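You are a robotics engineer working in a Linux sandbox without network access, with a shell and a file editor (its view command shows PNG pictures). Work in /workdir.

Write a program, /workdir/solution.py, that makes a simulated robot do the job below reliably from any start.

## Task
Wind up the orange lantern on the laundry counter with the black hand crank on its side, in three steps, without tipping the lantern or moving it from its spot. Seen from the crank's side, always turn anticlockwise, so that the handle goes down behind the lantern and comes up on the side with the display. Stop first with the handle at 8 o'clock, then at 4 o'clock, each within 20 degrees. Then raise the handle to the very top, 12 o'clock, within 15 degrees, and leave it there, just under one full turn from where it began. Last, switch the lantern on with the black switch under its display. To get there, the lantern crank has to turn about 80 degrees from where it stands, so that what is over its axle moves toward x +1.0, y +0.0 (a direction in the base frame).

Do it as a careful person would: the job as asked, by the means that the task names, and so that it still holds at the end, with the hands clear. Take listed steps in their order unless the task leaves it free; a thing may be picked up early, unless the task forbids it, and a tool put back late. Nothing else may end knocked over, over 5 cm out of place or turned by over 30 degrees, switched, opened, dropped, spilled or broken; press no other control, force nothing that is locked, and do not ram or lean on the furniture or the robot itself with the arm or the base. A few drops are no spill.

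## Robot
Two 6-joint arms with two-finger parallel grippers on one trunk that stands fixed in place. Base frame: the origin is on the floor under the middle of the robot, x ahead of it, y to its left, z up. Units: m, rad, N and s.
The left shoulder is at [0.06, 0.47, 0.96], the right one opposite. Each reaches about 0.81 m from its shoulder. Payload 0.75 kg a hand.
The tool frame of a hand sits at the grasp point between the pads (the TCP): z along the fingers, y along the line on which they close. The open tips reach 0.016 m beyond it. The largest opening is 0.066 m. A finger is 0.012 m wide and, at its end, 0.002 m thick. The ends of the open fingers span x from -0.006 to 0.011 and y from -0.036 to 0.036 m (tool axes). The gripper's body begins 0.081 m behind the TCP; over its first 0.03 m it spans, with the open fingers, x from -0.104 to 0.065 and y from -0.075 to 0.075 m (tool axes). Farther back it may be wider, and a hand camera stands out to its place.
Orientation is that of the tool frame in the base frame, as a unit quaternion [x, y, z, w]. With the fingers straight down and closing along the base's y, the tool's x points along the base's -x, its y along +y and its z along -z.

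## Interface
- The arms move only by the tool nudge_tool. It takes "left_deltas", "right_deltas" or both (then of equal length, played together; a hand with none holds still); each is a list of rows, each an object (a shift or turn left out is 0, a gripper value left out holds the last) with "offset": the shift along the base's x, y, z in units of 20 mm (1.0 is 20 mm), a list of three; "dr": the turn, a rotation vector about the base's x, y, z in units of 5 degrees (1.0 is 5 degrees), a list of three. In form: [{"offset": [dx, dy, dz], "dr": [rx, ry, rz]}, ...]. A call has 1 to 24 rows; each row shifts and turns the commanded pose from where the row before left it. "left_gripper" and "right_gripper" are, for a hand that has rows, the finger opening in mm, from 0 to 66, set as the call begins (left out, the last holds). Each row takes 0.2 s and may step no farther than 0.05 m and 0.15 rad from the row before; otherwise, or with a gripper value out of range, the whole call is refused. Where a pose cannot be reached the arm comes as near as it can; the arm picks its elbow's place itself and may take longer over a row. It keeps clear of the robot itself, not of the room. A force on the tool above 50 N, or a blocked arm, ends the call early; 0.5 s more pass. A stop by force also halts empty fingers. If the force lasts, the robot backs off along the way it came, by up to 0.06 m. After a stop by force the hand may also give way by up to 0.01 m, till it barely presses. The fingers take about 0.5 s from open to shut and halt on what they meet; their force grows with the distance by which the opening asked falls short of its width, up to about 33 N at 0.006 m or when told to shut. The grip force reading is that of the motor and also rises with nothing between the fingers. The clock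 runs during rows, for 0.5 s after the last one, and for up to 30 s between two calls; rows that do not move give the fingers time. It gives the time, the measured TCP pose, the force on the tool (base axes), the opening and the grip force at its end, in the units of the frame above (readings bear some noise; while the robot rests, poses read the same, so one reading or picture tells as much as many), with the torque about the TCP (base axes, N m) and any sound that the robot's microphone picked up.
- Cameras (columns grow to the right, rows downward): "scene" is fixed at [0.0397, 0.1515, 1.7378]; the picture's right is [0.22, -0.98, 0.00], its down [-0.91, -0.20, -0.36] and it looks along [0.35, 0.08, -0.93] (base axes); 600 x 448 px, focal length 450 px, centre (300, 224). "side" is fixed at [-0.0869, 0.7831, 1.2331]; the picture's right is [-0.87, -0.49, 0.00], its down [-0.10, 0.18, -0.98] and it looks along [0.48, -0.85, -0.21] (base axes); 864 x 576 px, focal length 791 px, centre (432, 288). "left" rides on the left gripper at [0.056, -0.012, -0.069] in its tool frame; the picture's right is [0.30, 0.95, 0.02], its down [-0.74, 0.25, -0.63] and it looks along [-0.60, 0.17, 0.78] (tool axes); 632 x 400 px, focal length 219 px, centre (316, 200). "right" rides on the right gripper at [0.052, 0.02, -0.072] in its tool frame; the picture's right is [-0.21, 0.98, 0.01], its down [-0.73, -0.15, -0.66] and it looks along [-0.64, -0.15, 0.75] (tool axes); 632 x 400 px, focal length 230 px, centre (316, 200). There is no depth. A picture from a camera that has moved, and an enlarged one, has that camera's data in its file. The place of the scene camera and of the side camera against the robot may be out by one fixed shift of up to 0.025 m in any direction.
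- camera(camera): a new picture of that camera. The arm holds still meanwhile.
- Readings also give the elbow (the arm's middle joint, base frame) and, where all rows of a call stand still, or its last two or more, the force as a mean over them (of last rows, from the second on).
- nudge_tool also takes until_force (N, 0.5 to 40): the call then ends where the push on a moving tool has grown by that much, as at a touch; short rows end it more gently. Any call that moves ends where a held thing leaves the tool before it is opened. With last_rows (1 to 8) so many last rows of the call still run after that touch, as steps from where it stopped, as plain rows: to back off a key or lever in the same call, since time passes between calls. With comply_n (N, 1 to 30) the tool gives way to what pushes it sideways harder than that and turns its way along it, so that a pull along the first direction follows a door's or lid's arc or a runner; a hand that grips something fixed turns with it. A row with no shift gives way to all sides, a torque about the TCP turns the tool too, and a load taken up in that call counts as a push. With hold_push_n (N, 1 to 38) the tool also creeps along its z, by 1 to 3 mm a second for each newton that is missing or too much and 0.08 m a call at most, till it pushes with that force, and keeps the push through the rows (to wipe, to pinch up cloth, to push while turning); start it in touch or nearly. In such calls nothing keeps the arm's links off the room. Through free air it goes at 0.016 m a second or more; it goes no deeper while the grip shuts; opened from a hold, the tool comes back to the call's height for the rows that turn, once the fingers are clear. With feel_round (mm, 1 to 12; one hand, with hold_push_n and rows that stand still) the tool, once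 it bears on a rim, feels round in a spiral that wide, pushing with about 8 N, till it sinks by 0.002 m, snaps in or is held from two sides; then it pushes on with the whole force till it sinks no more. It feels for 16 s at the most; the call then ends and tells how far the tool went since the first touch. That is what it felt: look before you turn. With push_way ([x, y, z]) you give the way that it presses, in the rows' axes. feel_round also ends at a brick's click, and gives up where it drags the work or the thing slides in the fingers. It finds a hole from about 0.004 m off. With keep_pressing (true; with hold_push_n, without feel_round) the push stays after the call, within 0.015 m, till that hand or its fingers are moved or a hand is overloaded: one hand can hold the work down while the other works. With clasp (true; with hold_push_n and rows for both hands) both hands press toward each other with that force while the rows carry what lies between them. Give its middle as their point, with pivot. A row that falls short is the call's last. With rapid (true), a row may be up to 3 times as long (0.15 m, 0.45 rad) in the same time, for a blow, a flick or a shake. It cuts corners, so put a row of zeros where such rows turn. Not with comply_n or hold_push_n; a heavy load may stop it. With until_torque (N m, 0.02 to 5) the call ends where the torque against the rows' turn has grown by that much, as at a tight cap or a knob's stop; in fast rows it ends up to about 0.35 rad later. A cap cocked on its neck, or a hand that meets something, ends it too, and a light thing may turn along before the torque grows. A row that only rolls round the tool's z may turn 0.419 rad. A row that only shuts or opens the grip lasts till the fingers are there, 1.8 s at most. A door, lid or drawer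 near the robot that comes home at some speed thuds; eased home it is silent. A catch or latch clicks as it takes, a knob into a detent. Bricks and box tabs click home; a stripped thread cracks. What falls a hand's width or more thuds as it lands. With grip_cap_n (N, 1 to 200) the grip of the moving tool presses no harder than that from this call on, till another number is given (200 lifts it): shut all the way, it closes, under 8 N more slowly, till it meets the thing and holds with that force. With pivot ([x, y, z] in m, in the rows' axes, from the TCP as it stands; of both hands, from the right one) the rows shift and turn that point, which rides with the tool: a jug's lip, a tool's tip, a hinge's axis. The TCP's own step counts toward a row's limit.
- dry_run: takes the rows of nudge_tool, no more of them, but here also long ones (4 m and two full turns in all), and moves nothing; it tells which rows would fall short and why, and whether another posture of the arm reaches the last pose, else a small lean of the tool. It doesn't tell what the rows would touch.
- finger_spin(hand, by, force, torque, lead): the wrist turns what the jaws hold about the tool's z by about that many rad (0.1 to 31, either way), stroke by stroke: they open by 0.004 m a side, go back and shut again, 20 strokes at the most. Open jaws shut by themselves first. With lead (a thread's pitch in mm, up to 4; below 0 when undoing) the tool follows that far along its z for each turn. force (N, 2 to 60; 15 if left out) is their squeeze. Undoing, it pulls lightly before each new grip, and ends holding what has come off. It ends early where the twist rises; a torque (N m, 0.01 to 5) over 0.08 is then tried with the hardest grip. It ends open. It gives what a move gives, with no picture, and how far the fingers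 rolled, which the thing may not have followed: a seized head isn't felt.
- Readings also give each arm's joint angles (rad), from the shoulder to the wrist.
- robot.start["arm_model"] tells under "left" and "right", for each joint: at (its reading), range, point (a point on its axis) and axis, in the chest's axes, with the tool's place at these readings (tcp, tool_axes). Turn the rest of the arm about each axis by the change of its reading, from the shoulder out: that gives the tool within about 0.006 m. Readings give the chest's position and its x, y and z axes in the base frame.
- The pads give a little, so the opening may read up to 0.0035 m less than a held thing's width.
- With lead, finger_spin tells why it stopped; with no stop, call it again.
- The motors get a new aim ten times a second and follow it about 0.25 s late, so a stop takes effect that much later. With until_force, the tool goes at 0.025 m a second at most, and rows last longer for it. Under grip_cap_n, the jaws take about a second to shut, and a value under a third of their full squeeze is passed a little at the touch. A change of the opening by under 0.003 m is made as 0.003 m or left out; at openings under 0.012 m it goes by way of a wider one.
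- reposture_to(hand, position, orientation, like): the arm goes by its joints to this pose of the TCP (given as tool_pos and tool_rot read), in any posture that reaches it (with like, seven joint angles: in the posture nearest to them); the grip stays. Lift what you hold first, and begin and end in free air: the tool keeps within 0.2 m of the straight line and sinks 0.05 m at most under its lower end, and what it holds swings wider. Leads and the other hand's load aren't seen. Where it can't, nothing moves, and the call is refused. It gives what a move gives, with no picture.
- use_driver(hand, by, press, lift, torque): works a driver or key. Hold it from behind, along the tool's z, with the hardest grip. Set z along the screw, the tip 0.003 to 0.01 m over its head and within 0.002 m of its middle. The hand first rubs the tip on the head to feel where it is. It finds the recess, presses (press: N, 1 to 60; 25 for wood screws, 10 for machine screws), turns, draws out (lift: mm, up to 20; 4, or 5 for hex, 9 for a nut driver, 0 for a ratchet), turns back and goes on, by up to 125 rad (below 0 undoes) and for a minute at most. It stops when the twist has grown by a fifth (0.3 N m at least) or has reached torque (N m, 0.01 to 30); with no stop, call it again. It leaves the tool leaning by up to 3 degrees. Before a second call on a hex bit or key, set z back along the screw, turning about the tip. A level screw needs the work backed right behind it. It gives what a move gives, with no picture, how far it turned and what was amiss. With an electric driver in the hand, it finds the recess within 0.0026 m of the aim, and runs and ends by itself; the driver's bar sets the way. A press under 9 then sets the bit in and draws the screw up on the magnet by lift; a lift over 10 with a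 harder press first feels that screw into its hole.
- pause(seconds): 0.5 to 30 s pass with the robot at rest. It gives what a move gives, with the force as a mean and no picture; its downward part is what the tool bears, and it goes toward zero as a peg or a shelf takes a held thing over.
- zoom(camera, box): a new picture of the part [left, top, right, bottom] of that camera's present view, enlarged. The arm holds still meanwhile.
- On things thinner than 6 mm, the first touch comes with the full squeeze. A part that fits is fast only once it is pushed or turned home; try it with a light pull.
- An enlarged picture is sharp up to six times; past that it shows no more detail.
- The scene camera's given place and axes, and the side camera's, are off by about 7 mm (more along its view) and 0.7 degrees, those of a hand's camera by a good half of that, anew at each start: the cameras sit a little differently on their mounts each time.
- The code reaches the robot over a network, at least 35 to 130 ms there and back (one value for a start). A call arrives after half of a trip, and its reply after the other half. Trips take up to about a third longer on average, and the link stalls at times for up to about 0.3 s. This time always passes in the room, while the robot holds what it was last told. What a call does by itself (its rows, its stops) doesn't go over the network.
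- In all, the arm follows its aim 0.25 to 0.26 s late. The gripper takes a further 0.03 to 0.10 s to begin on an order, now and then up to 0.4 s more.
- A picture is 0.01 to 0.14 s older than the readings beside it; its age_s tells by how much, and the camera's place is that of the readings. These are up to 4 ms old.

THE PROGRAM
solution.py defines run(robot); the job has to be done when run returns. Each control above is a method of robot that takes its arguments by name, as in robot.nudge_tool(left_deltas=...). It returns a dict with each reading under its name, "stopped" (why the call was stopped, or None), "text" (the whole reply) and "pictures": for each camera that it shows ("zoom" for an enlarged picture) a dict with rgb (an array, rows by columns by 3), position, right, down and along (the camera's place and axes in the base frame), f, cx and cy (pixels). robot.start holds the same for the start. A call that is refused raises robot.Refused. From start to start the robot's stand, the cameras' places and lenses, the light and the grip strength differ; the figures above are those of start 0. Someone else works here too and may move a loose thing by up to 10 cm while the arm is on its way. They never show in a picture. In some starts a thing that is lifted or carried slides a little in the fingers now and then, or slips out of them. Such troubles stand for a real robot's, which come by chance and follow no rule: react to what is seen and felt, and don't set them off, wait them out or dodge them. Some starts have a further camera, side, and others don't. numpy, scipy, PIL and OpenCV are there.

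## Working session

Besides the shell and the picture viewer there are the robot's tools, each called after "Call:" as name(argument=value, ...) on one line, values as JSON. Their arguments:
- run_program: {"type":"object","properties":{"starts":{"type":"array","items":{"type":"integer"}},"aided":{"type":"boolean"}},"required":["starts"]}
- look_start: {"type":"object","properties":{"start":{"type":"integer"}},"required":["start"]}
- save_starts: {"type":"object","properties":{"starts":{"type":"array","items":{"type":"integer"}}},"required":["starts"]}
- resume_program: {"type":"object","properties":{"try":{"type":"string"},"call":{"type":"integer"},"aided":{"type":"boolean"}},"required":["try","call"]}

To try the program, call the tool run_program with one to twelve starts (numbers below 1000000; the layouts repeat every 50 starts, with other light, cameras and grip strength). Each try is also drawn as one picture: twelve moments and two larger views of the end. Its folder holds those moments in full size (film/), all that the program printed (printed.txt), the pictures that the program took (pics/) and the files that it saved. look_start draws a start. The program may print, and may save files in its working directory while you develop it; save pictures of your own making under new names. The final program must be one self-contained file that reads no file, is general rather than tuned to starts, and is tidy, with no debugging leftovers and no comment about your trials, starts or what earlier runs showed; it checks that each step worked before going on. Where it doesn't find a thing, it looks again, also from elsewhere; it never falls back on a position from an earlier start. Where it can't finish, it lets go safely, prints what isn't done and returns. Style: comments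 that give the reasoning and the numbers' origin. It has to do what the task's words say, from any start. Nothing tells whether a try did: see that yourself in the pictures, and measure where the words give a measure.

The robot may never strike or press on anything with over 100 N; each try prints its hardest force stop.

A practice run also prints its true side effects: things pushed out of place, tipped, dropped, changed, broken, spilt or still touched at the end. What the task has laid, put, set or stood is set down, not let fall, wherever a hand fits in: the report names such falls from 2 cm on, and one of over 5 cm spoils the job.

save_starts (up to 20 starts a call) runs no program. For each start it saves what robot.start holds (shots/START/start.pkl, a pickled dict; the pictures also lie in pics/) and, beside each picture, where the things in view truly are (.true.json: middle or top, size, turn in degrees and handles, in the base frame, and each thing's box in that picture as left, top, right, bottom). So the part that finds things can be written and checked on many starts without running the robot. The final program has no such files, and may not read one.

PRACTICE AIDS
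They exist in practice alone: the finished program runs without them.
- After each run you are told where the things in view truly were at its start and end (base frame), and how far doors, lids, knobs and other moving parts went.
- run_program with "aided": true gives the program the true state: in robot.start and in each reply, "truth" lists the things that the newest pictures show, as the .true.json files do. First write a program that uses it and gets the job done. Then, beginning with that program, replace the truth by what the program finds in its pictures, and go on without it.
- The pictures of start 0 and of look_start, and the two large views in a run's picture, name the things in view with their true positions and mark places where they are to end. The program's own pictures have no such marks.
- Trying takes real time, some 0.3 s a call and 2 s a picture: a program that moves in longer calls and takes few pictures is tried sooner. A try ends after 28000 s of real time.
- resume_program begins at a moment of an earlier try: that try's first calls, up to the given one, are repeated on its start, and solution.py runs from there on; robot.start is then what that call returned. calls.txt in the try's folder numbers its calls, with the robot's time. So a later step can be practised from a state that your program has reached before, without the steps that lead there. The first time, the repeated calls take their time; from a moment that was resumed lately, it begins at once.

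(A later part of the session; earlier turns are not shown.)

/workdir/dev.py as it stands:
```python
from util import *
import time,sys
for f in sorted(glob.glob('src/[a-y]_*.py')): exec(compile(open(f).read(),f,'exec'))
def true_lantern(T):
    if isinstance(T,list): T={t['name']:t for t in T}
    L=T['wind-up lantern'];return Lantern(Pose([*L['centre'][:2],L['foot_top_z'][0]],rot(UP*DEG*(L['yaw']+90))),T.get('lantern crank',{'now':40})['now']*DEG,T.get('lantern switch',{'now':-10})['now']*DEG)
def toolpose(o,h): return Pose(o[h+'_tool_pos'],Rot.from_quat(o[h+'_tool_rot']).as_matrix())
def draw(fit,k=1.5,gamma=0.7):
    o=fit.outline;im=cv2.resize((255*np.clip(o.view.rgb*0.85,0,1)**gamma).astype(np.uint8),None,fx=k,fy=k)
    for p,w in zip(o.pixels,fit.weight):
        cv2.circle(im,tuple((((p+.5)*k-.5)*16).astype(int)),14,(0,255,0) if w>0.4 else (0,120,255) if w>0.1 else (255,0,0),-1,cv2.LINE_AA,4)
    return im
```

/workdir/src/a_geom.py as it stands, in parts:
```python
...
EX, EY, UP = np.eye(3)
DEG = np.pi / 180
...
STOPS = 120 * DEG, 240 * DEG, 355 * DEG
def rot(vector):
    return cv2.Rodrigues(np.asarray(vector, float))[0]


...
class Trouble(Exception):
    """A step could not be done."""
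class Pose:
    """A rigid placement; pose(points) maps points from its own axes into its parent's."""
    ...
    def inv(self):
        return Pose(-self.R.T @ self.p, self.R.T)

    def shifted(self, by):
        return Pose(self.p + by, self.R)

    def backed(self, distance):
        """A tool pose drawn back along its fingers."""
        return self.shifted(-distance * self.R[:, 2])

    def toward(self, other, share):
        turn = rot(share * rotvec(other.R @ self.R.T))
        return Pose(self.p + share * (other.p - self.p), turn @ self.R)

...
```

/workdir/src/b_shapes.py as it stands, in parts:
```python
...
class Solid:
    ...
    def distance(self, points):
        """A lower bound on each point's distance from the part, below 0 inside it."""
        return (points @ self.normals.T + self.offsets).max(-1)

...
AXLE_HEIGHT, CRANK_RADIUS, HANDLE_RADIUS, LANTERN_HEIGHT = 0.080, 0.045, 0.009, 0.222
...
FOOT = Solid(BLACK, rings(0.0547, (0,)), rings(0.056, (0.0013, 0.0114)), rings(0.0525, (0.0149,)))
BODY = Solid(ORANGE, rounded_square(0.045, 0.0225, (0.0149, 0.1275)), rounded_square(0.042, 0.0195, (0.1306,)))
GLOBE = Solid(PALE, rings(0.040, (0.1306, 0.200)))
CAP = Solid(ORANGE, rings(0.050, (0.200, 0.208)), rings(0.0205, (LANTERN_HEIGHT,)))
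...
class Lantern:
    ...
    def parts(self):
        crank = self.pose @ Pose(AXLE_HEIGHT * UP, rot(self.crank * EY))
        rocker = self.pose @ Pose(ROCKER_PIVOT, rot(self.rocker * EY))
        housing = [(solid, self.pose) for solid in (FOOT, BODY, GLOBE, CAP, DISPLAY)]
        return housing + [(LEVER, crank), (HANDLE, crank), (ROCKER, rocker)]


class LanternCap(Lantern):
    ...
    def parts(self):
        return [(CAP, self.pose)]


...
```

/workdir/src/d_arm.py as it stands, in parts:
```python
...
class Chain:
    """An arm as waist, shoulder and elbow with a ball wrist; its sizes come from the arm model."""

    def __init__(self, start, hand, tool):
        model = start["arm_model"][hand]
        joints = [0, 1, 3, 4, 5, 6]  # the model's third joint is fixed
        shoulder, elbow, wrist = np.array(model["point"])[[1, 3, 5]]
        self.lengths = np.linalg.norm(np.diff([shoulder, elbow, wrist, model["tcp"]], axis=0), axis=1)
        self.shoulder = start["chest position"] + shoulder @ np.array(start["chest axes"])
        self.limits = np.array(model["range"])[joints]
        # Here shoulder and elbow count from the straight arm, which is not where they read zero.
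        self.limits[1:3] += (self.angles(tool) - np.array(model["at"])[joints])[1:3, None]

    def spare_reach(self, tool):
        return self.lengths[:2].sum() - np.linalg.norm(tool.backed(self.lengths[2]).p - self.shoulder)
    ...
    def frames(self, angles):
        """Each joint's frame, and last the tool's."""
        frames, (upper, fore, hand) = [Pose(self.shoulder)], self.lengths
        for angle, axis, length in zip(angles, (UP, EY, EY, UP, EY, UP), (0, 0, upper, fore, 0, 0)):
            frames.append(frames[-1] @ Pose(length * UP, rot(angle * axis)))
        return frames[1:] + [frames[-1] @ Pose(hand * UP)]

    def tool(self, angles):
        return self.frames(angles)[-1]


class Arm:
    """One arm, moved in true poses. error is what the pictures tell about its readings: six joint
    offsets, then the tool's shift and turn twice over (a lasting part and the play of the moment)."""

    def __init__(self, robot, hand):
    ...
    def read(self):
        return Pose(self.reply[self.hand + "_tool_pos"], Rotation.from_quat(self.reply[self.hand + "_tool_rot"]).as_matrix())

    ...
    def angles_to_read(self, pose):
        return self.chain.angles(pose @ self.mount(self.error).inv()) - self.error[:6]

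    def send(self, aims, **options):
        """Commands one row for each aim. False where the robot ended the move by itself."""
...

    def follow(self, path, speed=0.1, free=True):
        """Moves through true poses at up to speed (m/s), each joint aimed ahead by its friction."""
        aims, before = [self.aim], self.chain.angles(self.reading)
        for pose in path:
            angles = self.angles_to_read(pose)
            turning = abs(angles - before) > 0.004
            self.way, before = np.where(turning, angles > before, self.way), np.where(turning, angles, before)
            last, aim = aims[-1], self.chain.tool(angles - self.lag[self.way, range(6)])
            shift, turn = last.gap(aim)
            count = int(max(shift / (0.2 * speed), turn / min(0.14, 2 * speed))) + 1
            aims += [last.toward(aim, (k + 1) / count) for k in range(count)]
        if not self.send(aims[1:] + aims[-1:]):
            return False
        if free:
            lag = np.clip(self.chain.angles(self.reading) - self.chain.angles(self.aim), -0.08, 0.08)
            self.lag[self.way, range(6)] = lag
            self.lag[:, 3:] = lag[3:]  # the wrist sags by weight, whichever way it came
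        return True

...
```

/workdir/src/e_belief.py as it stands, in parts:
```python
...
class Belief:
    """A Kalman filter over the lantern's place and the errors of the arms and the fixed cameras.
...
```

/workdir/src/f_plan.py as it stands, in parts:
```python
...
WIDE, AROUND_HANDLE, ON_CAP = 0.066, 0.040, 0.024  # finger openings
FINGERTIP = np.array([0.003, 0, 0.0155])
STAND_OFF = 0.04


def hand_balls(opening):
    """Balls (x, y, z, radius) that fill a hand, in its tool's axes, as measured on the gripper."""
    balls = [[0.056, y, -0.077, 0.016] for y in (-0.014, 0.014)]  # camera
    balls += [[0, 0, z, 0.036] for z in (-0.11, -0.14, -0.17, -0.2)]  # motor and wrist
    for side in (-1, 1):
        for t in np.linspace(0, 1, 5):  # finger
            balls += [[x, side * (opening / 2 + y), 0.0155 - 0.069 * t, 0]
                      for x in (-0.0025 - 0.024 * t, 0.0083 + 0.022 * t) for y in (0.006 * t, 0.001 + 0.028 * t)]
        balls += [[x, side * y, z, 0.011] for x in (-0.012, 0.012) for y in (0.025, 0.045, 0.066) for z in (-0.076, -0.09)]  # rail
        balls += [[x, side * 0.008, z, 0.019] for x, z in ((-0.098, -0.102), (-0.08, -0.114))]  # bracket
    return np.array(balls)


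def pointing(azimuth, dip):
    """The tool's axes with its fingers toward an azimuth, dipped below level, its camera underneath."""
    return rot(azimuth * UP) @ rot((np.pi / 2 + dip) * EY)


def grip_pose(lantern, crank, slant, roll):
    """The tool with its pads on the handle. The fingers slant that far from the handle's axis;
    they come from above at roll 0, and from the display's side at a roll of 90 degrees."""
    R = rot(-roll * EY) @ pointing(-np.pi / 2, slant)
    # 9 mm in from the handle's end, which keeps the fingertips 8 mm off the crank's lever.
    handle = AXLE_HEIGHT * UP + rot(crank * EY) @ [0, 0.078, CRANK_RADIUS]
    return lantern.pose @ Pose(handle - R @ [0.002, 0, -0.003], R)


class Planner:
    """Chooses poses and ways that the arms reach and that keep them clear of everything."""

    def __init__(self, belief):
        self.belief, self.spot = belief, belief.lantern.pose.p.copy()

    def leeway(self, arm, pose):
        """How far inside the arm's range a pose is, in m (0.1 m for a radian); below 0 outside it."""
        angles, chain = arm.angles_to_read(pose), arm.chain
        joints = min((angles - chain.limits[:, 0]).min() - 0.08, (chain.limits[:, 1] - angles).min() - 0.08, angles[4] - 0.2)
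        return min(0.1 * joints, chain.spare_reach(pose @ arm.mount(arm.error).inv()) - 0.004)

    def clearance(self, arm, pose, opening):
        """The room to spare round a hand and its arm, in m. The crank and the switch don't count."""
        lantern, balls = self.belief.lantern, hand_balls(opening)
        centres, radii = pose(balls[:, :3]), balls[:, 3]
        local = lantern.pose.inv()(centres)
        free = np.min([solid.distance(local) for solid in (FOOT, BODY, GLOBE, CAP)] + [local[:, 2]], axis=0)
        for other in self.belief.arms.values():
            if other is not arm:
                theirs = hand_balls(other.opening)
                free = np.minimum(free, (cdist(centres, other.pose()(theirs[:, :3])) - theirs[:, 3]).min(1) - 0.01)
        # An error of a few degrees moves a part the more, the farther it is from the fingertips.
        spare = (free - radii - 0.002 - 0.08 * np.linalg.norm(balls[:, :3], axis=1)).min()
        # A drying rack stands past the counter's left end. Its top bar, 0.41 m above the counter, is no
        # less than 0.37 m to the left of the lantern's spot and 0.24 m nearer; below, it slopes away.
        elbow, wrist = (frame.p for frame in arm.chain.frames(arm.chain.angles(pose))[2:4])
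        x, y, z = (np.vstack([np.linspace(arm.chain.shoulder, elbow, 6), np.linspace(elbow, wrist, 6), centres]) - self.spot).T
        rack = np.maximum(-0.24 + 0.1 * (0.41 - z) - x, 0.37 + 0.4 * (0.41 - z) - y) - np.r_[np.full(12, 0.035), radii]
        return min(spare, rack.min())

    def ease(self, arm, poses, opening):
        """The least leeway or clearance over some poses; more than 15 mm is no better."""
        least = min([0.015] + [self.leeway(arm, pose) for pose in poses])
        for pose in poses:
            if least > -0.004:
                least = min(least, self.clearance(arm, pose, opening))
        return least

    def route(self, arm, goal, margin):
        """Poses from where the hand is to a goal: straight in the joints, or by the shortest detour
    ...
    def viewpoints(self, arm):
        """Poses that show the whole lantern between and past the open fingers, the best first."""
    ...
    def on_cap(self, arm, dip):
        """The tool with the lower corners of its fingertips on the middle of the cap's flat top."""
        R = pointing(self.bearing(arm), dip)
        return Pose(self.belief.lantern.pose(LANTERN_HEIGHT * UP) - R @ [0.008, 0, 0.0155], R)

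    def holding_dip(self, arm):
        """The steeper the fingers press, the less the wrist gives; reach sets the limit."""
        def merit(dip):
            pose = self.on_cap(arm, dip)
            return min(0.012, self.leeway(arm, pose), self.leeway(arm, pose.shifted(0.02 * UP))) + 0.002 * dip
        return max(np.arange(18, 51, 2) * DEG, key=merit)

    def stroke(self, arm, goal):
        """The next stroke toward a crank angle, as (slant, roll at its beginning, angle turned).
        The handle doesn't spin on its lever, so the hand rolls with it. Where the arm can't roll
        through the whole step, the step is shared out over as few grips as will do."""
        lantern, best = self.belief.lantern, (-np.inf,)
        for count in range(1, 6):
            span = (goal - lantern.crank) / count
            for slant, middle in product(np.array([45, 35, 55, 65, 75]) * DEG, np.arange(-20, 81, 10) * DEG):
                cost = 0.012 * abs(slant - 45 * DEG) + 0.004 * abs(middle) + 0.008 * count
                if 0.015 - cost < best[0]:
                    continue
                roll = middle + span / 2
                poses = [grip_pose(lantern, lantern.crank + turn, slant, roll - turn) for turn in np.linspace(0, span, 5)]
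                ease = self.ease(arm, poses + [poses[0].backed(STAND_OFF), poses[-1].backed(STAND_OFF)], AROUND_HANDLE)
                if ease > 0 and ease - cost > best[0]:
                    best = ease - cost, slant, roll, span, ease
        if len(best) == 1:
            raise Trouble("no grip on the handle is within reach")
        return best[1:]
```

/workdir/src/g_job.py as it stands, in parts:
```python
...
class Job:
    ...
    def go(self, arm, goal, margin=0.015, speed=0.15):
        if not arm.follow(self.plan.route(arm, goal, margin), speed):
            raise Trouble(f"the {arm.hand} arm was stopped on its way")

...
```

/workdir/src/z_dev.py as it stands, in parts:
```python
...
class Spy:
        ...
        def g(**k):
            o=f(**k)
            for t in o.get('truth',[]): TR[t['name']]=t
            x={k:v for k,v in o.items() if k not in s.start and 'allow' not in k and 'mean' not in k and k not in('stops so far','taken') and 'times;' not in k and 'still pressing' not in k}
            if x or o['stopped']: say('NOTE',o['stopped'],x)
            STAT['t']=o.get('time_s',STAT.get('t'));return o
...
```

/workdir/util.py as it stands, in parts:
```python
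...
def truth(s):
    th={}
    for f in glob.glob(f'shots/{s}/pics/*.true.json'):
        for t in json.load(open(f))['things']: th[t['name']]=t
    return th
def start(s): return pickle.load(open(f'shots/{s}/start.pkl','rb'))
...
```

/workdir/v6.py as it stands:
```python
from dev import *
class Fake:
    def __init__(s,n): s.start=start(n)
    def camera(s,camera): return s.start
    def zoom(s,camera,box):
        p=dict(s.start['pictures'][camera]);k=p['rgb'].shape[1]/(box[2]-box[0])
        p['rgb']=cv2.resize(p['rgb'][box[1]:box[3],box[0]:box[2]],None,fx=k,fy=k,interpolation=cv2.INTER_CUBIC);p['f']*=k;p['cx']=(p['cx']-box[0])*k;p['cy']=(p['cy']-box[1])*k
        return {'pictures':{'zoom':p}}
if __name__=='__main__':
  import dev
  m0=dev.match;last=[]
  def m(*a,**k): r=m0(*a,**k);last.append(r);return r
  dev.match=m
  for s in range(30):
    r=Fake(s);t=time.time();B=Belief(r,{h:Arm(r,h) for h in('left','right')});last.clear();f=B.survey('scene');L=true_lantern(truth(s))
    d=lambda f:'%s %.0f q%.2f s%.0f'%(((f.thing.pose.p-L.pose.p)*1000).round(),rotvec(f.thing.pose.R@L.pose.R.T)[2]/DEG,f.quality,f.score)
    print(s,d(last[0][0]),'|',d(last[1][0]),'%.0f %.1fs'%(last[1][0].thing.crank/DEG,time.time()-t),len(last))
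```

View /workdir/runs/013_start1/film.png

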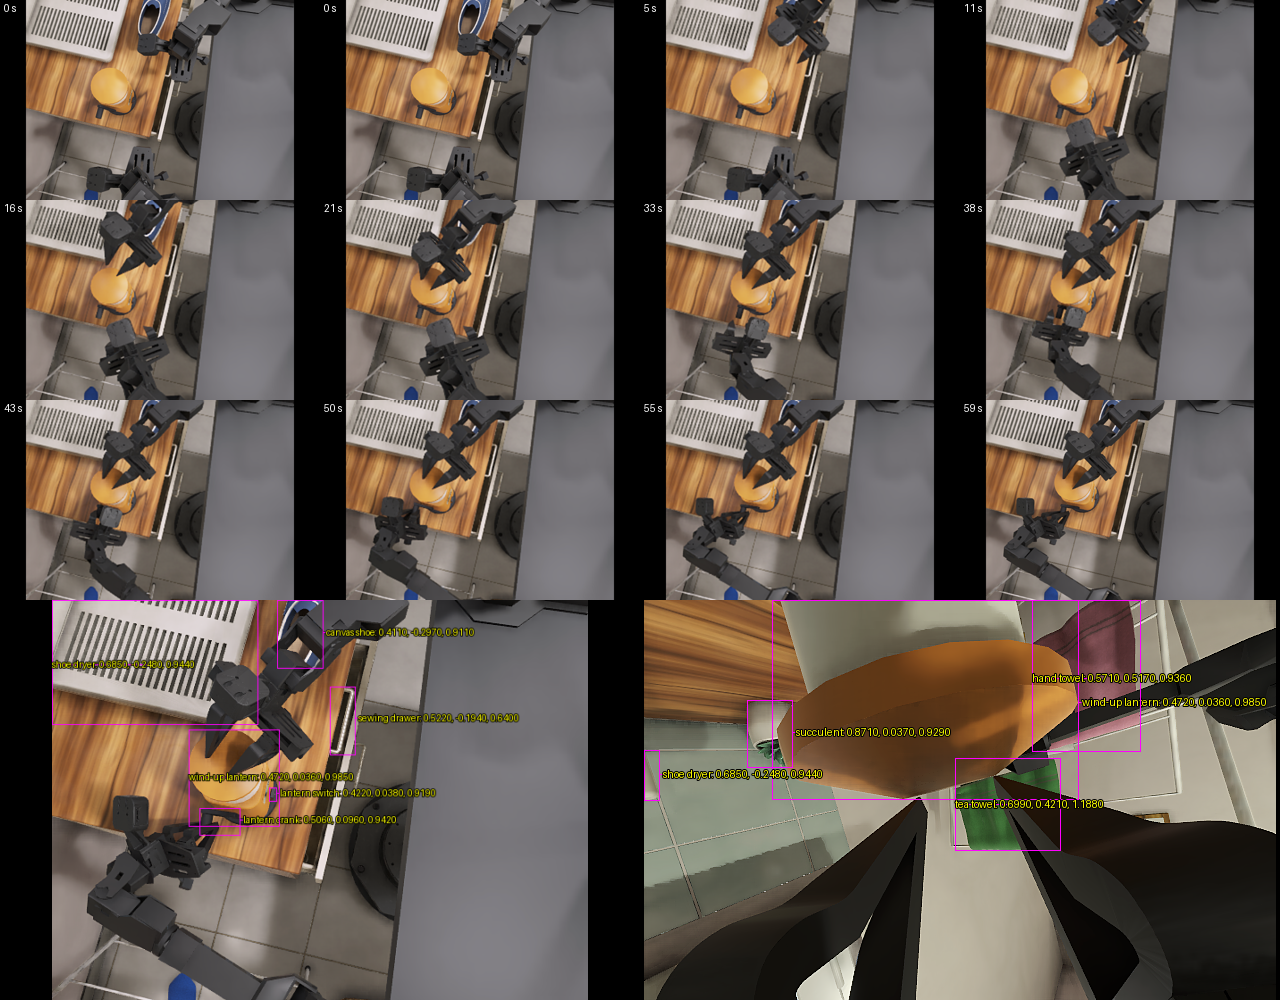

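```bash
cd /workdir && python - <<'E'
s=open('src/d_arm.py').read()
s=s.replace('''    def tool(self, angles):
        return self.frames(angles)[-1]
''','''    def tool(self, angles):
        return self.frames(angles)[-1]

    def strain(self, angles, force):
        """How far beyond its place each joint has to be aimed for the tool to push with a force."""
        *joints, tool = self.frames(angles)
        return np.array([np.cross(tool.p - joint.p, force) @ joint.R @ axis for joint, axis in zip(joints, self.AXES)]) / self.STIFFNESS
''').replace("zip(angles, (UP, EY, EY, UP, EY, UP), (0","zip(angles, self.AXES, (0").replace('''arm model."""

    def __init__(self, start, hand, tool)''','''arm model."""

    AXES = UP, EY, EY, UP, EY, UP
    STIFFNESS = np.array([450, 170, 480, 130, 160, 11])  # N m/rad: motor torque read over lag behind the aim

    def __init__(self, start, hand, tool)''')
s=s.replace('''    def follow(self, path, speed=0.1, free=True):
        """Moves through true poses at up to speed (m/s), each joint aimed ahead by its friction."""''','''    def follow(self, path, speed=0.1, force=None):
        """Moves through true poses at up to speed (m/s), each joint aimed ahead by its friction.
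        force is what the tool is to push with, None in free air."""''')
s=s.replace('''            last, aim = aims[-1], self.chain.tool(angles - self.lag[self.way, range(6)])
''','''            strain = 0 if force is None else self.chain.strain(angles, force)
            last, aim = aims[-1], self.chain.tool(angles + strain - self.lag[self.way, range(6)])
''').replace("        if free:\n","        if force is None:\n")
s+='''
    def relax(self):
        """Takes the push off, so that the hand stays where it is when it lets go."""
        aim = self.chain.tool(self.chain.angles(self.reading) - self.lag.mean(0))
        self.send([self.aim.toward(aim, share) for share in (0.25, 0.5, 0.75, 1)])
'''
open('src/d_arm.py','w').write(s)

s=open('src/f_plan.py').read()
s=s.replace("STAND_OFF = 0.04\n","""PADS = np.array([0.002, 0, -0.003])  # where the handle's axis is to cross the fingers
STAND_OFF = 0.04
""")
s=s.replace("for t in np.linspace(0, 1, 5):  # finger","for t in (0, 0.12, 0.25, 0.4, 0.6, 0.8, 1):  # finger")
i=s.index("def grip_pose");j=s.index("class Planner")
s=s[:i]+'''class Stroke:
    """One grip on the handle, and the angle (span) through which it turns the crank. The fingers slant
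    from the handle's axis; they come from above at roll 0, and from the display's side at 90 degrees."""

    def __init__(self, slant, roll, span=0.0):
        self.slant, self.roll, self.span = slant, roll, span

    def pose(self, lantern, turn=0.0):
        # The handle doesn't spin on its lever, so the hand rolls with it, and a little ahead: the pads'
        # friction then gives about half of the crank's torque, where it would otherwise add as much.
        R = rot((1.05 * turn + min(turn, 4 * DEG) - self.roll) * EY) @ pointing(-np.pi / 2, self.slant)
        # 11 mm in from the handle's end, which keeps the fingertips 6 mm off the lever.
        handle = AXLE_HEIGHT * UP + rot((lantern.crank + turn) * EY) @ [0, 0.076, CRANK_RADIUS]
        return lantern.pose @ Pose(handle - R @ PADS, R)


def press_pose(lantern, swing, dip, gap):
    """The shut fingers with their leading corner a gap before the upper end of the switched-off rocker."""
    R = pointing(swing, dip)
    return lantern.pose @ Pose([-0.054 - gap, 0, 0.0535] - R @ [-0.0025, 0, 0.0155], R)


'''+s[j:]
s=s.replace('''in m. The crank and the switch don't count."""''','''in m."""''')
s=s.replace('''        local = lantern.pose.inv()(centres)
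        free = np.min([solid.distance(local) for solid in (FOOT, BODY, GLOBE, CAP)] + [local[:, 2]], axis=0)
''','''        free = centres[:, 2] - lantern.pose.p[2]
        for solid, place in lantern.parts():
            free = np.minimum(free, solid.distance(place.inv()(centres)))
''')
i=s.index("        # A drying rack");j=s.index("    def ease")
s=s[:i]+'''        # A drying rack stands past the counter's left end. Its top bar, 0.41 m above the counter, begins
        # 0.41 m to the left of the lantern's spot and 0.18 m nearer, give or take 0.02 m and 7 degrees
        # of the robot's stand; below, it slopes away.
        elbow, wrist = (frame.p for frame in arm.chain.frames(arm.chain.angles(pose))[2:4])
        points = np.vstack([np.linspace(arm.chain.shoulder, elbow, 6), np.linspace(elbow, wrist, 6), centres]) - self.spot
        for stand in (-7 * DEG, 7 * DEG):
            x, y, z = (points @ rot(stand * UP)).T
            rack = np.maximum(-0.2 + 0.1 * (0.41 - z) - x, 0.39 + 0.4 * (0.41 - z) - y)
            spare = min(spare, (rack - np.r_[np.full(12, 0.04), radii]).min())
        return spare

'''+s[j:]
i=s.index("    def stroke(")
s=s[:i]+'''    def stroke(self, arm, goal):
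        """The next stroke toward a crank angle. Where the arm can't roll through the whole step,
        the step is shared out evenly over as few grips as will do."""
        lantern, left = self.belief.lantern, goal - self.belief.lantern.crank
        now, best = arm.angles_to_read(arm.pose()), (-np.inf, None)
        for slant, roll in product(np.array([35, 42, 50, 58, 66, 75]) * DEG, np.arange(-20, 111, 7.5) * DEG):
            stroke = Stroke(slant, roll)
            angles, ease = arm.angles_to_read(stroke.pose(lantern)), np.inf
            cost = 0.006 * abs(slant - 45 * DEG) + 0.001 * abs(angles - now).max()
            for turn in np.linspace(0, left, int(left / (9 * DEG)) + 2):
                pose = stroke.pose(lantern, turn)
                before, angles = angles, arm.angles_to_read(pose)
                ease = min(ease, self.ease(arm, [pose, pose.backed(STAND_OFF)], AROUND_HANDLE))
                # A jump of the angles is a joint's end, or the wrist whipping through its straight posture.
                if ease < -0.004 or abs(angles - before).max() > 0.5:
                    break
                # Twice the span is worth 7 mm of room, but never the last of it.
                merit = 0.01 * np.log(turn + 1e-9) + 0.7 * ease + 4 * min(ease, 0) - cost
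                if turn > 0 and merit > best[0]:
                    best = merit, Stroke(slant, roll, left / np.ceil(left / turn - 1e-6))
                    best[1].ease = ease
        if not best[1]:
            raise Trouble("no grip on the handle is within reach")
        return best[1]

    def press(self, arm):
        """The swing and dip of the fingers for the switch: as square on to it as there is room for."""
        def merit(angles):
            poses = [press_pose(self.belief.lantern, *angles, gap) for gap in (0.02, 0.05)]
            near = press_pose(self.belief.lantern, *angles, -0.005)
            ease = min(self.ease(arm, poses, 0), self.leeway(arm, near), self.clearance(arm, near, 0) + 0.02)
            return ease + 4 * min(ease, 0) - 0.012 * angles[0] ** 2 - 0.012 * angles[1] ** 2
        return max(product(np.arange(-60, 61, 10) * DEG, np.arange(20, 56, 5) * DEG), key=merit)
'''
open('src/f_plan.py','w').write(s)
E
cat > p1.py <<'E'
from v6 import *
for s in (map(int,sys.argv[1:]) if sys.argv[1:] else range(30)):
    r=Fake(s);t=time.time();A={h:Arm(r,h) for h in('left','right')};B=Belief(r,A);B.lantern=true_lantern(truth(s));P=Planner(B);out=[s,int(truth(s)['wind-up lantern']['yaw'])];L=A['left']
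    try:
        for h in A:
            V=P.viewpoints(A[h]);c=P.clearance(A[h],A[h].pose(),WIDE);p=P.route(A[h],V[0],0.03);A[h].reading=V[0]
            if h=='left': out.append('c%.0f v%d'%(c*1000,len(V)))
        d=P.holding_dip(A['right']);g=P.on_cap(A['right'],d);P.route(A['right'],g.shifted(0.02*UP).backed(0.03),0.02);A['right'].reading=g;r.start['right_opening']=0.024;r.start['left_opening']=0.04
        for goal in STOPS:
            while B.lantern.crank<goal-.01:
                k=P.stroke(L,goal);n=len(P.route(L,k.pose(B.lantern).backed(STAND_OFF),0.015))
                L.reading=k.pose(B.lantern,k.span).backed(STAND_OFF);B.lantern.crank+=k.span;out.append('%.0f/%.0f:%.0fe%.0f'%(k.slant/DEG,k.roll/DEG,k.span/DEG,k.ease*1000))
            out.append('|')
        a=P.press(L);g=press_pose(B.lantern,*a,0.04);out.append('sw %.0f %.0f e%.0f'%(a[0]/DEG,a[1]/DEG,1000*P.ease(L,[g,press_pose(B.lantern,*a,0.02)],0)));out.append(len(P.route(L,g,0.015)))
    except (Trouble,IndexError) as e: out.append(e)
    print(*out,'%.0fs'%(time.time()-t))
E
python p1.py
```

```text
0 -89 c14 v12 42/48:27e0 35/40:53e1 | 42/10:40e1 50/-20:16e1 42/-12:8e3 42/-20:8e2 42/-20:8e2 42/25:8e3 42/18:8e3 42/32:12e0 50/32:12e2 | 42/32:58e0 50/2:57e2 | sw 0 25 e14 there is no clear way for the left hand 5s
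1 -94 c9 v5 50/85:16e3 50/85:16e2 there is no clear way for the left hand 4s
2 -37 c51 v10 35/85:40e4 35/48:20e3 35/32:20e1 | 58/-20:24e4 50/-20:16e4 50/-20:16e1 42/-20:8e2 42/-20:8e1 58/48:16e-1 50/48:16e1 58/55:16e3 | 42/40:29e0 35/32:22e-1 35/18:16e-1 42/55:8e2 58/100:13e-0 50/100:13e1 66/100:13e5 | sw -20 20 e4 15 6s
3 -91 c21 v9 42/92:27e0 42/25:27e-0 42/10:27e1 | 42/10:40e1 50/-20:16e1 42/-12:8e3 42/-20:8e2 42/-20:8e2 there is no clear way for the left hand 5s
4 -41 c26 v7 35/85:40e4 35/55:20e1 42/40:20e0 | 50/-12:24e1 50/-20:16e4 50/-20:16e1 42/-20:8e2 42/-20:8e2 66/48:16e-0 50/48:16e1 58/48:16e3 | 42/55:38e0 35/32:26e-1 50/-20:26e-2 50/-20:13e1 50/-20:13e1 | sw -30 25 e9 there is no clear way for the left hand 7s
5 -96 c-0 v5 66/100:16e1 66/85:16e1 there is no clear way for the left hand 3s
6 -126 c42 v9 42/55:27e0 35/55:27e4 35/40:13e2 42/40:13e1 | 42/40:9e3 35/25:9e3 42/32:9e2 50/48:9e2 50/40:9e2 42/40:9e2 42/32:9e2 42/25:9e2 42/32:9e2 50/40:9e4 50/32:9e4 50/40:13e1 50/32:13e2 | 42/40:38e0 50/25:26e2 35/18:17e-1 42/108:17e0 50/108:17e2 | sw 0 25 e14 there is no clear way for the left hand 8s
7 -36 c38 v10 42/92:80e0 | 58/-20:24e4 50/-20:16e4 50/-20:16e1 42/32:8e2 42/32:8e3 42/32:8e3 50/48:13e-0 50/48:13e2 58/55:13e3 | 42/32:29e0 35/25:22e-2 42/48:8e3 42/55:8e2 50/-20:49e-2 | sw -30 20 e4 there is no clear way for the left hand 6s
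8 -45 c2 v5 35/85:40e4 35/48:20e3 42/32:20e0 | 42/40:9e3 42/40:9e2 42/32:9e2 50/48:9e2 50/40:9e2 50/40:9e2 42/32:9e2 42/32:9e2 42/40:9e3 75/55:14e1 66/55:14e2 66/48:14e5 | 42/55:38e0 42/25:26e0 42/10:17e0 50/100:17e0 58/100:17e3 | sw -30 25 e14 15 6s
9 -89 c33 v4 42/92:27e-1 42/78:9e4 42/78:9e2 42/78:9e1 42/78:9e1 there is no clear way for the left hand 4s
10 -51 c-3 v4 42/92:40e0 42/48:20e-0 42/40:20e0 | 42/40:9e3 42/40:9e2 42/32:9e2 50/48:9e2 50/40:9e2 50/40:9e2 42/32:9e2 42/32:9e2 42/40:9e3 75/55:14e1 66/55:14e2 66/48:14e5 | 42/55:38e0 42/25:38e-0 50/100:13e0 50/100:13e2 66/100:13e5 | sw -40 25 e14 15 6s
11 -93 c22 v6 66/92:16e3 66/85:16e2 there is no clear way for the left hand 3s
12 -139 c22 v10 there is no clear way for the left hand 2s
13 -141 c18 v2 no grip on the handle is within reach 0s
14 -87 c31 v9 42/85:27e2 42/78:18e0 42/10:36e0 | 42/10:40e1 50/-20:16e1 42/-12:8e3 42/-20:8e2 42/-20:8e2 there is no clear way for the left hand 5s
15 -95 c-21 v10 there is no clear way for the left hand 2s
16 -86 c17 v8 42/85:27e2 42/78:18e0 42/2:18e0 42/2:18e2 | 42/10:40e1 50/-20:16e1 42/-12:8e3 42/-20:8e2 42/-20:8e2 there is no clear way for the left hand 5s
17 -137 c13 v12 42/48:27e0 35/48:27e3 42/32:27e1 | 42/18:17e1 35/10:9e4 35/10:9e3 35/2:9e3 35/2:9e2 42/32:9e2 42/25:9e2 42/32:9e2 50/40:9e4 50/32:9e4 50/40:13e1 58/40:13e3 | 42/32:38e0 50/18:26e2 42/10:17e0 42/108:17e0 58/100:17e3 | sw -10 25 e14 there is no clear way for the left hand 8s
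18 -40 c35 v6 35/85:40e4 42/48:20e1 42/32:20e0 | 42/-20:17e1 50/-20:17e4 50/-20:17e2 42/-20:17e-1 35/-20:9e1 75/55:14e1 50/48:14e-0 66/55:14e5 | 42/55:38e0 42/10:15e0 35/25:15e-1 50/-20:23e-1 42/108:23e0 | sw -30 25 e8 14 7s
19 -97 c9 v4 66/92:16e3 66/85:16e2 there is no clear way for the left hand 2s
20 -147 c9 v6 there is no clear way for the left hand 2s
21 -93 c30 v9 42/92:27e0 there is no clear way for the left hand 4s
22 -46 c57 v7 42/92:40e0 42/48:20e1 42/25:20e0 | 42/40:9e3 42/40:9e2 42/32:9e2 42/-12:16e-0 42/-20:16e0 42/-20:9e2 42/-20:9e2 75/55:15e-0 66/55:15e0 66/55:15e5 | 42/48:58e0 42/-20:19e0 42/-12:19e-0 42/-20:19e-0 | sw -40 25 e14 31 6s
23 -83 c45 v15 35/85:27e3 35/40:53e1 | 42/10:40e1 50/-20:16e1 42/-12:8e3 42/-20:8e2 42/-20:8e2 42/18:8e3 42/18:8e3 42/18:8e3 42/25:16e0 | 35/25:115e-2 | sw 0 25 e14 there is no clear way for the left hand 4s
24 -91 c26 v12 42/92:27e0 35/40:53e1 | 42/10:40e1 50/-20:16e1 42/-12:8e3 42/-20:8e2 42/-20:8e2 42/18:8e3 42/18:8e3 42/32:12e0 50/32:12e2 | 42/32:58e0 50/2:57e2 | sw 0 25 e14 there is no clear way for the left hand 6s
25 -35 c65 v12 35/85:40e4 42/48:20e1 42/32:20e0 | 58/-20:24e4 50/-20:16e4 50/-20:16e1 42/-20:16e-1 50/40:8e3 50/48:13e-0 50/48:13e2 50/48:13e2 | 35/48:38e-1 42/55:9e2 42/55:9e2 42/55:9e2 42/70:9e2 50/-20:43e1 | sw -20 20 e-1 there is no clear way for the left hand 7s
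26 -138 c7 v9 there is no clear way for the left hand 2s
27 -142 c-23 v3 there is no clear way for the left hand 2s
28 -125 c17 v9 42/55:27e0 35/55:27e4 42/40:27e-0 | 35/25:9e4 35/25:9e3 35/18:9e3 35/18:9e2 42/18:9e1 42/40:9e2 42/32:9e2 42/25:9e2 42/32:9e2 50/40:9e4 50/32:9e4 50/40:13e1 50/32:13e2 | 42/32:38e0 50/25:26e2 35/18:17e-1 42/108:17e0 42/100:17e0 | sw 0 25 e14 there is no clear way for the left hand 7s
29 -92 c13 v6 42/100:16e1 42/78:16e1 50/78:16e-0 there is no clear way for the left hand 5s
```

```bash
cd /workdir && ls && cat mk.sh && wc -l src/* && cat src/a_geom.py src/b_shapes.py
```

```text
armx.py
c1.py
c2.py
c3.py
c4.py
c5.py
c6.py
c7.py
c8.py
c9.py
dev.py
e1.py
exp1.py
exp2.py
exp3.py
exp4.py
exp5.py
exp6.py
exp7.py
exp_head.py
exp_head2.py
kin.py
mk.sh
mont.py
p1.py
pics
room.py
runs
shots
show.py
solution.py
src
start0
summ.py
util.py
v0.py
v1.py
v2.py
v3.py
v4.py
v5.py
v6.py
v7.py
#!/bin/sh
cat src/[a-y]_*.py $1 src/z_dev.py > solution.py; python -c "import solution"
   64 src/a_geom.py
  105 src/b_shapes.py
  191 src/c_vision.py
  132 src/d_arm.py
  102 src/e_belief.py
  182 src/f_plan.py
   82 src/g_job.py
   45 src/z_dev.py
  903 total
from itertools import product

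import cv2
import numpy as np
from scipy.linalg import block_diag
from scipy.spatial import ConvexHull
from scipy.spatial.distance import cdist
from scipy.spatial.transform import Rotation

EX, EY, UP = np.eye(3)
DEG = np.pi / 180

# 8, 4 and 12 o'clock as crank angles. The last is a little short of the top, where the crank's travel ends.
STOPS = 120 * DEG, 240 * DEG, 355 * DEG


def rot(vector):
    return cv2.Rodrigues(np.asarray(vector, float))[0]


def rotvec(matrix):
    return Rotation.from_matrix(matrix).as_rotvec()


def unit(v):
    return v / np.linalg.norm(v)


def variances(*deviations):
    return np.diag(np.square(np.hstack(deviations)))


class Trouble(Exception):
    """A step could not be done."""


class Pose:
    """A rigid placement; pose(points) maps points from its own axes into its parent's."""

    def __init__(self, p=(0, 0, 0), R=np.eye(3)):
        self.p, self.R = np.array(p, float), np.array(R, float)

    def __call__(self, points):
        return np.asarray(points) @ self.R.T + self.p

    def __matmul__(self, other):
        return Pose(self(other.p), self.R @ other.R)

    def inv(self):
        return Pose(-self.R.T @ self.p, self.R.T)

    def shifted(self, by):
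        return Pose(self.p + by, self.R)

    def backed(self, distance):
        """A tool pose drawn back along its fingers."""
        return self.shifted(-distance * self.R[:, 2])

    def toward(self, other, share):
        turn = rot(share * rotvec(other.R @ self.R.T))
        return Pose(self.p + share * (other.p - self.p), turn @ self.R)

    def gap(self, other):
        return np.linalg.norm(other.p - self.p), np.linalg.norm(rotvec(other.R @ self.R.T))


# ---------------------------------------------------------------- shapes

BLACK, ORANGE, PALE, ANY, HAND = range(5)


class Solid:
    """A convex part of one colour."""

    def __init__(self, colour, *points):
        hull = ConvexHull(np.vstack(points))
        self.colour, self.points = colour, hull.points[hull.vertices]
        planes = np.unique(hull.equations.round(6), axis=0)
        self.normals, self.offsets = planes[:, :3], planes[:, 3]

    def distance(self, points):
        """A lower bound on each point's distance from the part, below 0 inside it."""
        return (points @ self.normals.T + self.offsets).max(-1)

    def entry(self, origin, rays):
        """How far along each ray the part begins, inf where the ray misses it."""
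        slope = rays @ self.normals.T + 1e-12
        t = -(self.normals @ origin + self.offsets) / slope
        near, far = np.where(slope < 0, t, 0).max(1), np.where(slope > 0, t, np.inf).min(1)
        return np.where(near < far, near, np.inf)


def block(xs, ys, zs):
    return np.array([[x, y, z] for x in xs for y in ys for z in zs])


def rings(radius, heights, count=32):
    t = np.arange(count) * 2 * np.pi / count
    return np.vstack([np.c_[radius * np.cos(t), radius * np.sin(t), np.full(count, z)] for z in heights])


def roller(radius, ys):
    return rings(radius, ys, 16)[:, [0, 2, 1]]


def rounded_square(half, corner, heights):
    centres = block((corner - half, half - corner), (corner - half, half - corner), (0,))
    return np.vstack([rings(corner, heights, 16) + centre for centre in centres])


# The lantern's own axes: origin under the middle of its foot, x to its back, y out along the
# crank's axle, z up. The sizes are measured on the lantern. The crank's angle counts from
# 12 o'clock, anticlockwise as seen from the crank's side, which is a positive turn about y.
AXLE_HEIGHT, CRANK_RADIUS, HANDLE_RADIUS, LANTERN_HEIGHT = 0.080, 0.045, 0.009, 0.222
ROCKER_PIVOT, ROCKER_THROW = np.array([-0.048, 0, 0.045]), 10 * DEG
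FOOT = Solid(BLACK, rings(0.0547, (0,)), rings(0.056, (0.0013, 0.0114)), rings(0.0525, (0.0149,)))
BODY = Solid(ORANGE, rounded_square(0.045, 0.0225, (0.0149, 0.1275)), rounded_square(0.042, 0.0195, (0.1306,)))
GLOBE = Solid(PALE, rings(0.040, (0.1306, 0.200)))
CAP = Solid(ORANGE, rings(0.050, (0.200, 0.208)), rings(0.0205, (LANTERN_HEIGHT,)))
DISPLAY = Solid(PALE, block((-0.0455, -0.045), (-0.025, 0.025), (0.079, 0.101)))
LEVER = Solid(BLACK, block((-0.0074, 0.0074), (0.0475, 0.055), (-0.0074, 0.054)))
HANDLE = Solid(BLACK, np.vstack([roller(HANDLE_RADIUS, (0.055, 0.086)), roller(0.0077, (0.087,))]) + CRANK_RADIUS * UP)
ROCKER = Solid(BLACK, block((-0.0045, 0.0045), (-0.0087, 0.0087), (-0.0133, 0.0133)))

# One finger in the tool's axes, with y counted outward from its pad, measured on the gripper.
WEDGE = Solid(BLACK, block((-0.0025, 0.0083), (0, 0.0008), (0.0155,)),
              block((-0.026, 0.022), (0.0063, 0.031), (-0.0535,)))
KNUCKLE = Solid(HAND, roller(0.0135, (0.004, 0.031)) + [0.018, 0, -0.045],
                block((-0.026, 0.023), (0.005, 0.032), (-0.068, -0.054)))


class Lantern:
    """Where the lantern stands, and the angles of its crank and its rocker switch."""

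    def __init__(self, pose, crank, rocker=-ROCKER_THROW):
        self.pose, self.crank, self.rocker = pose, crank, rocker

    def changed(self, step):
        """Shifted by step[:3], turned at axle height by step[3:6], its crank by step[6]."""
        R = rot(step[3:6]) @ self.pose.R
        p = self.pose(AXLE_HEIGHT * UP) + step[:3] - AXLE_HEIGHT * R[:, 2]
        return type(self)(Pose(p, R), self.crank + step[6], self.rocker)

    def parts(self):
        crank = self.pose @ Pose(AXLE_HEIGHT * UP, rot(self.crank * EY))
        rocker = self.pose @ Pose(ROCKER_PIVOT, rot(self.rocker * EY))
        housing = [(solid, self.pose) for solid in (FOOT, BODY, GLOBE, CAP, DISPLAY)]
        return housing + [(LEVER, crank), (HANDLE, crank), (ROCKER, rocker)]


class LanternCap(Lantern):
    """The lantern's cap alone, which looks the same whichever way the lantern faces."""

    def parts(self):
        return [(CAP, self.pose)]


class Fingers:
    """A hand's two fingers, at a tool pose and an opening."""

    def __init__(self, pose, opening):
        self.pose, self.opening = pose, opening

    def changed(self, step):
        return Fingers(self.pose.shifted(step), self.opening)

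    def parts(self):
        sides = [self.pose @ Pose(side * self.opening / 2 * EY, np.diag([1, side, 1])) for side in (-1, 1)]
        return [(solid, side) for side in sides for solid in (WEDGE, KNUCKLE)]
```

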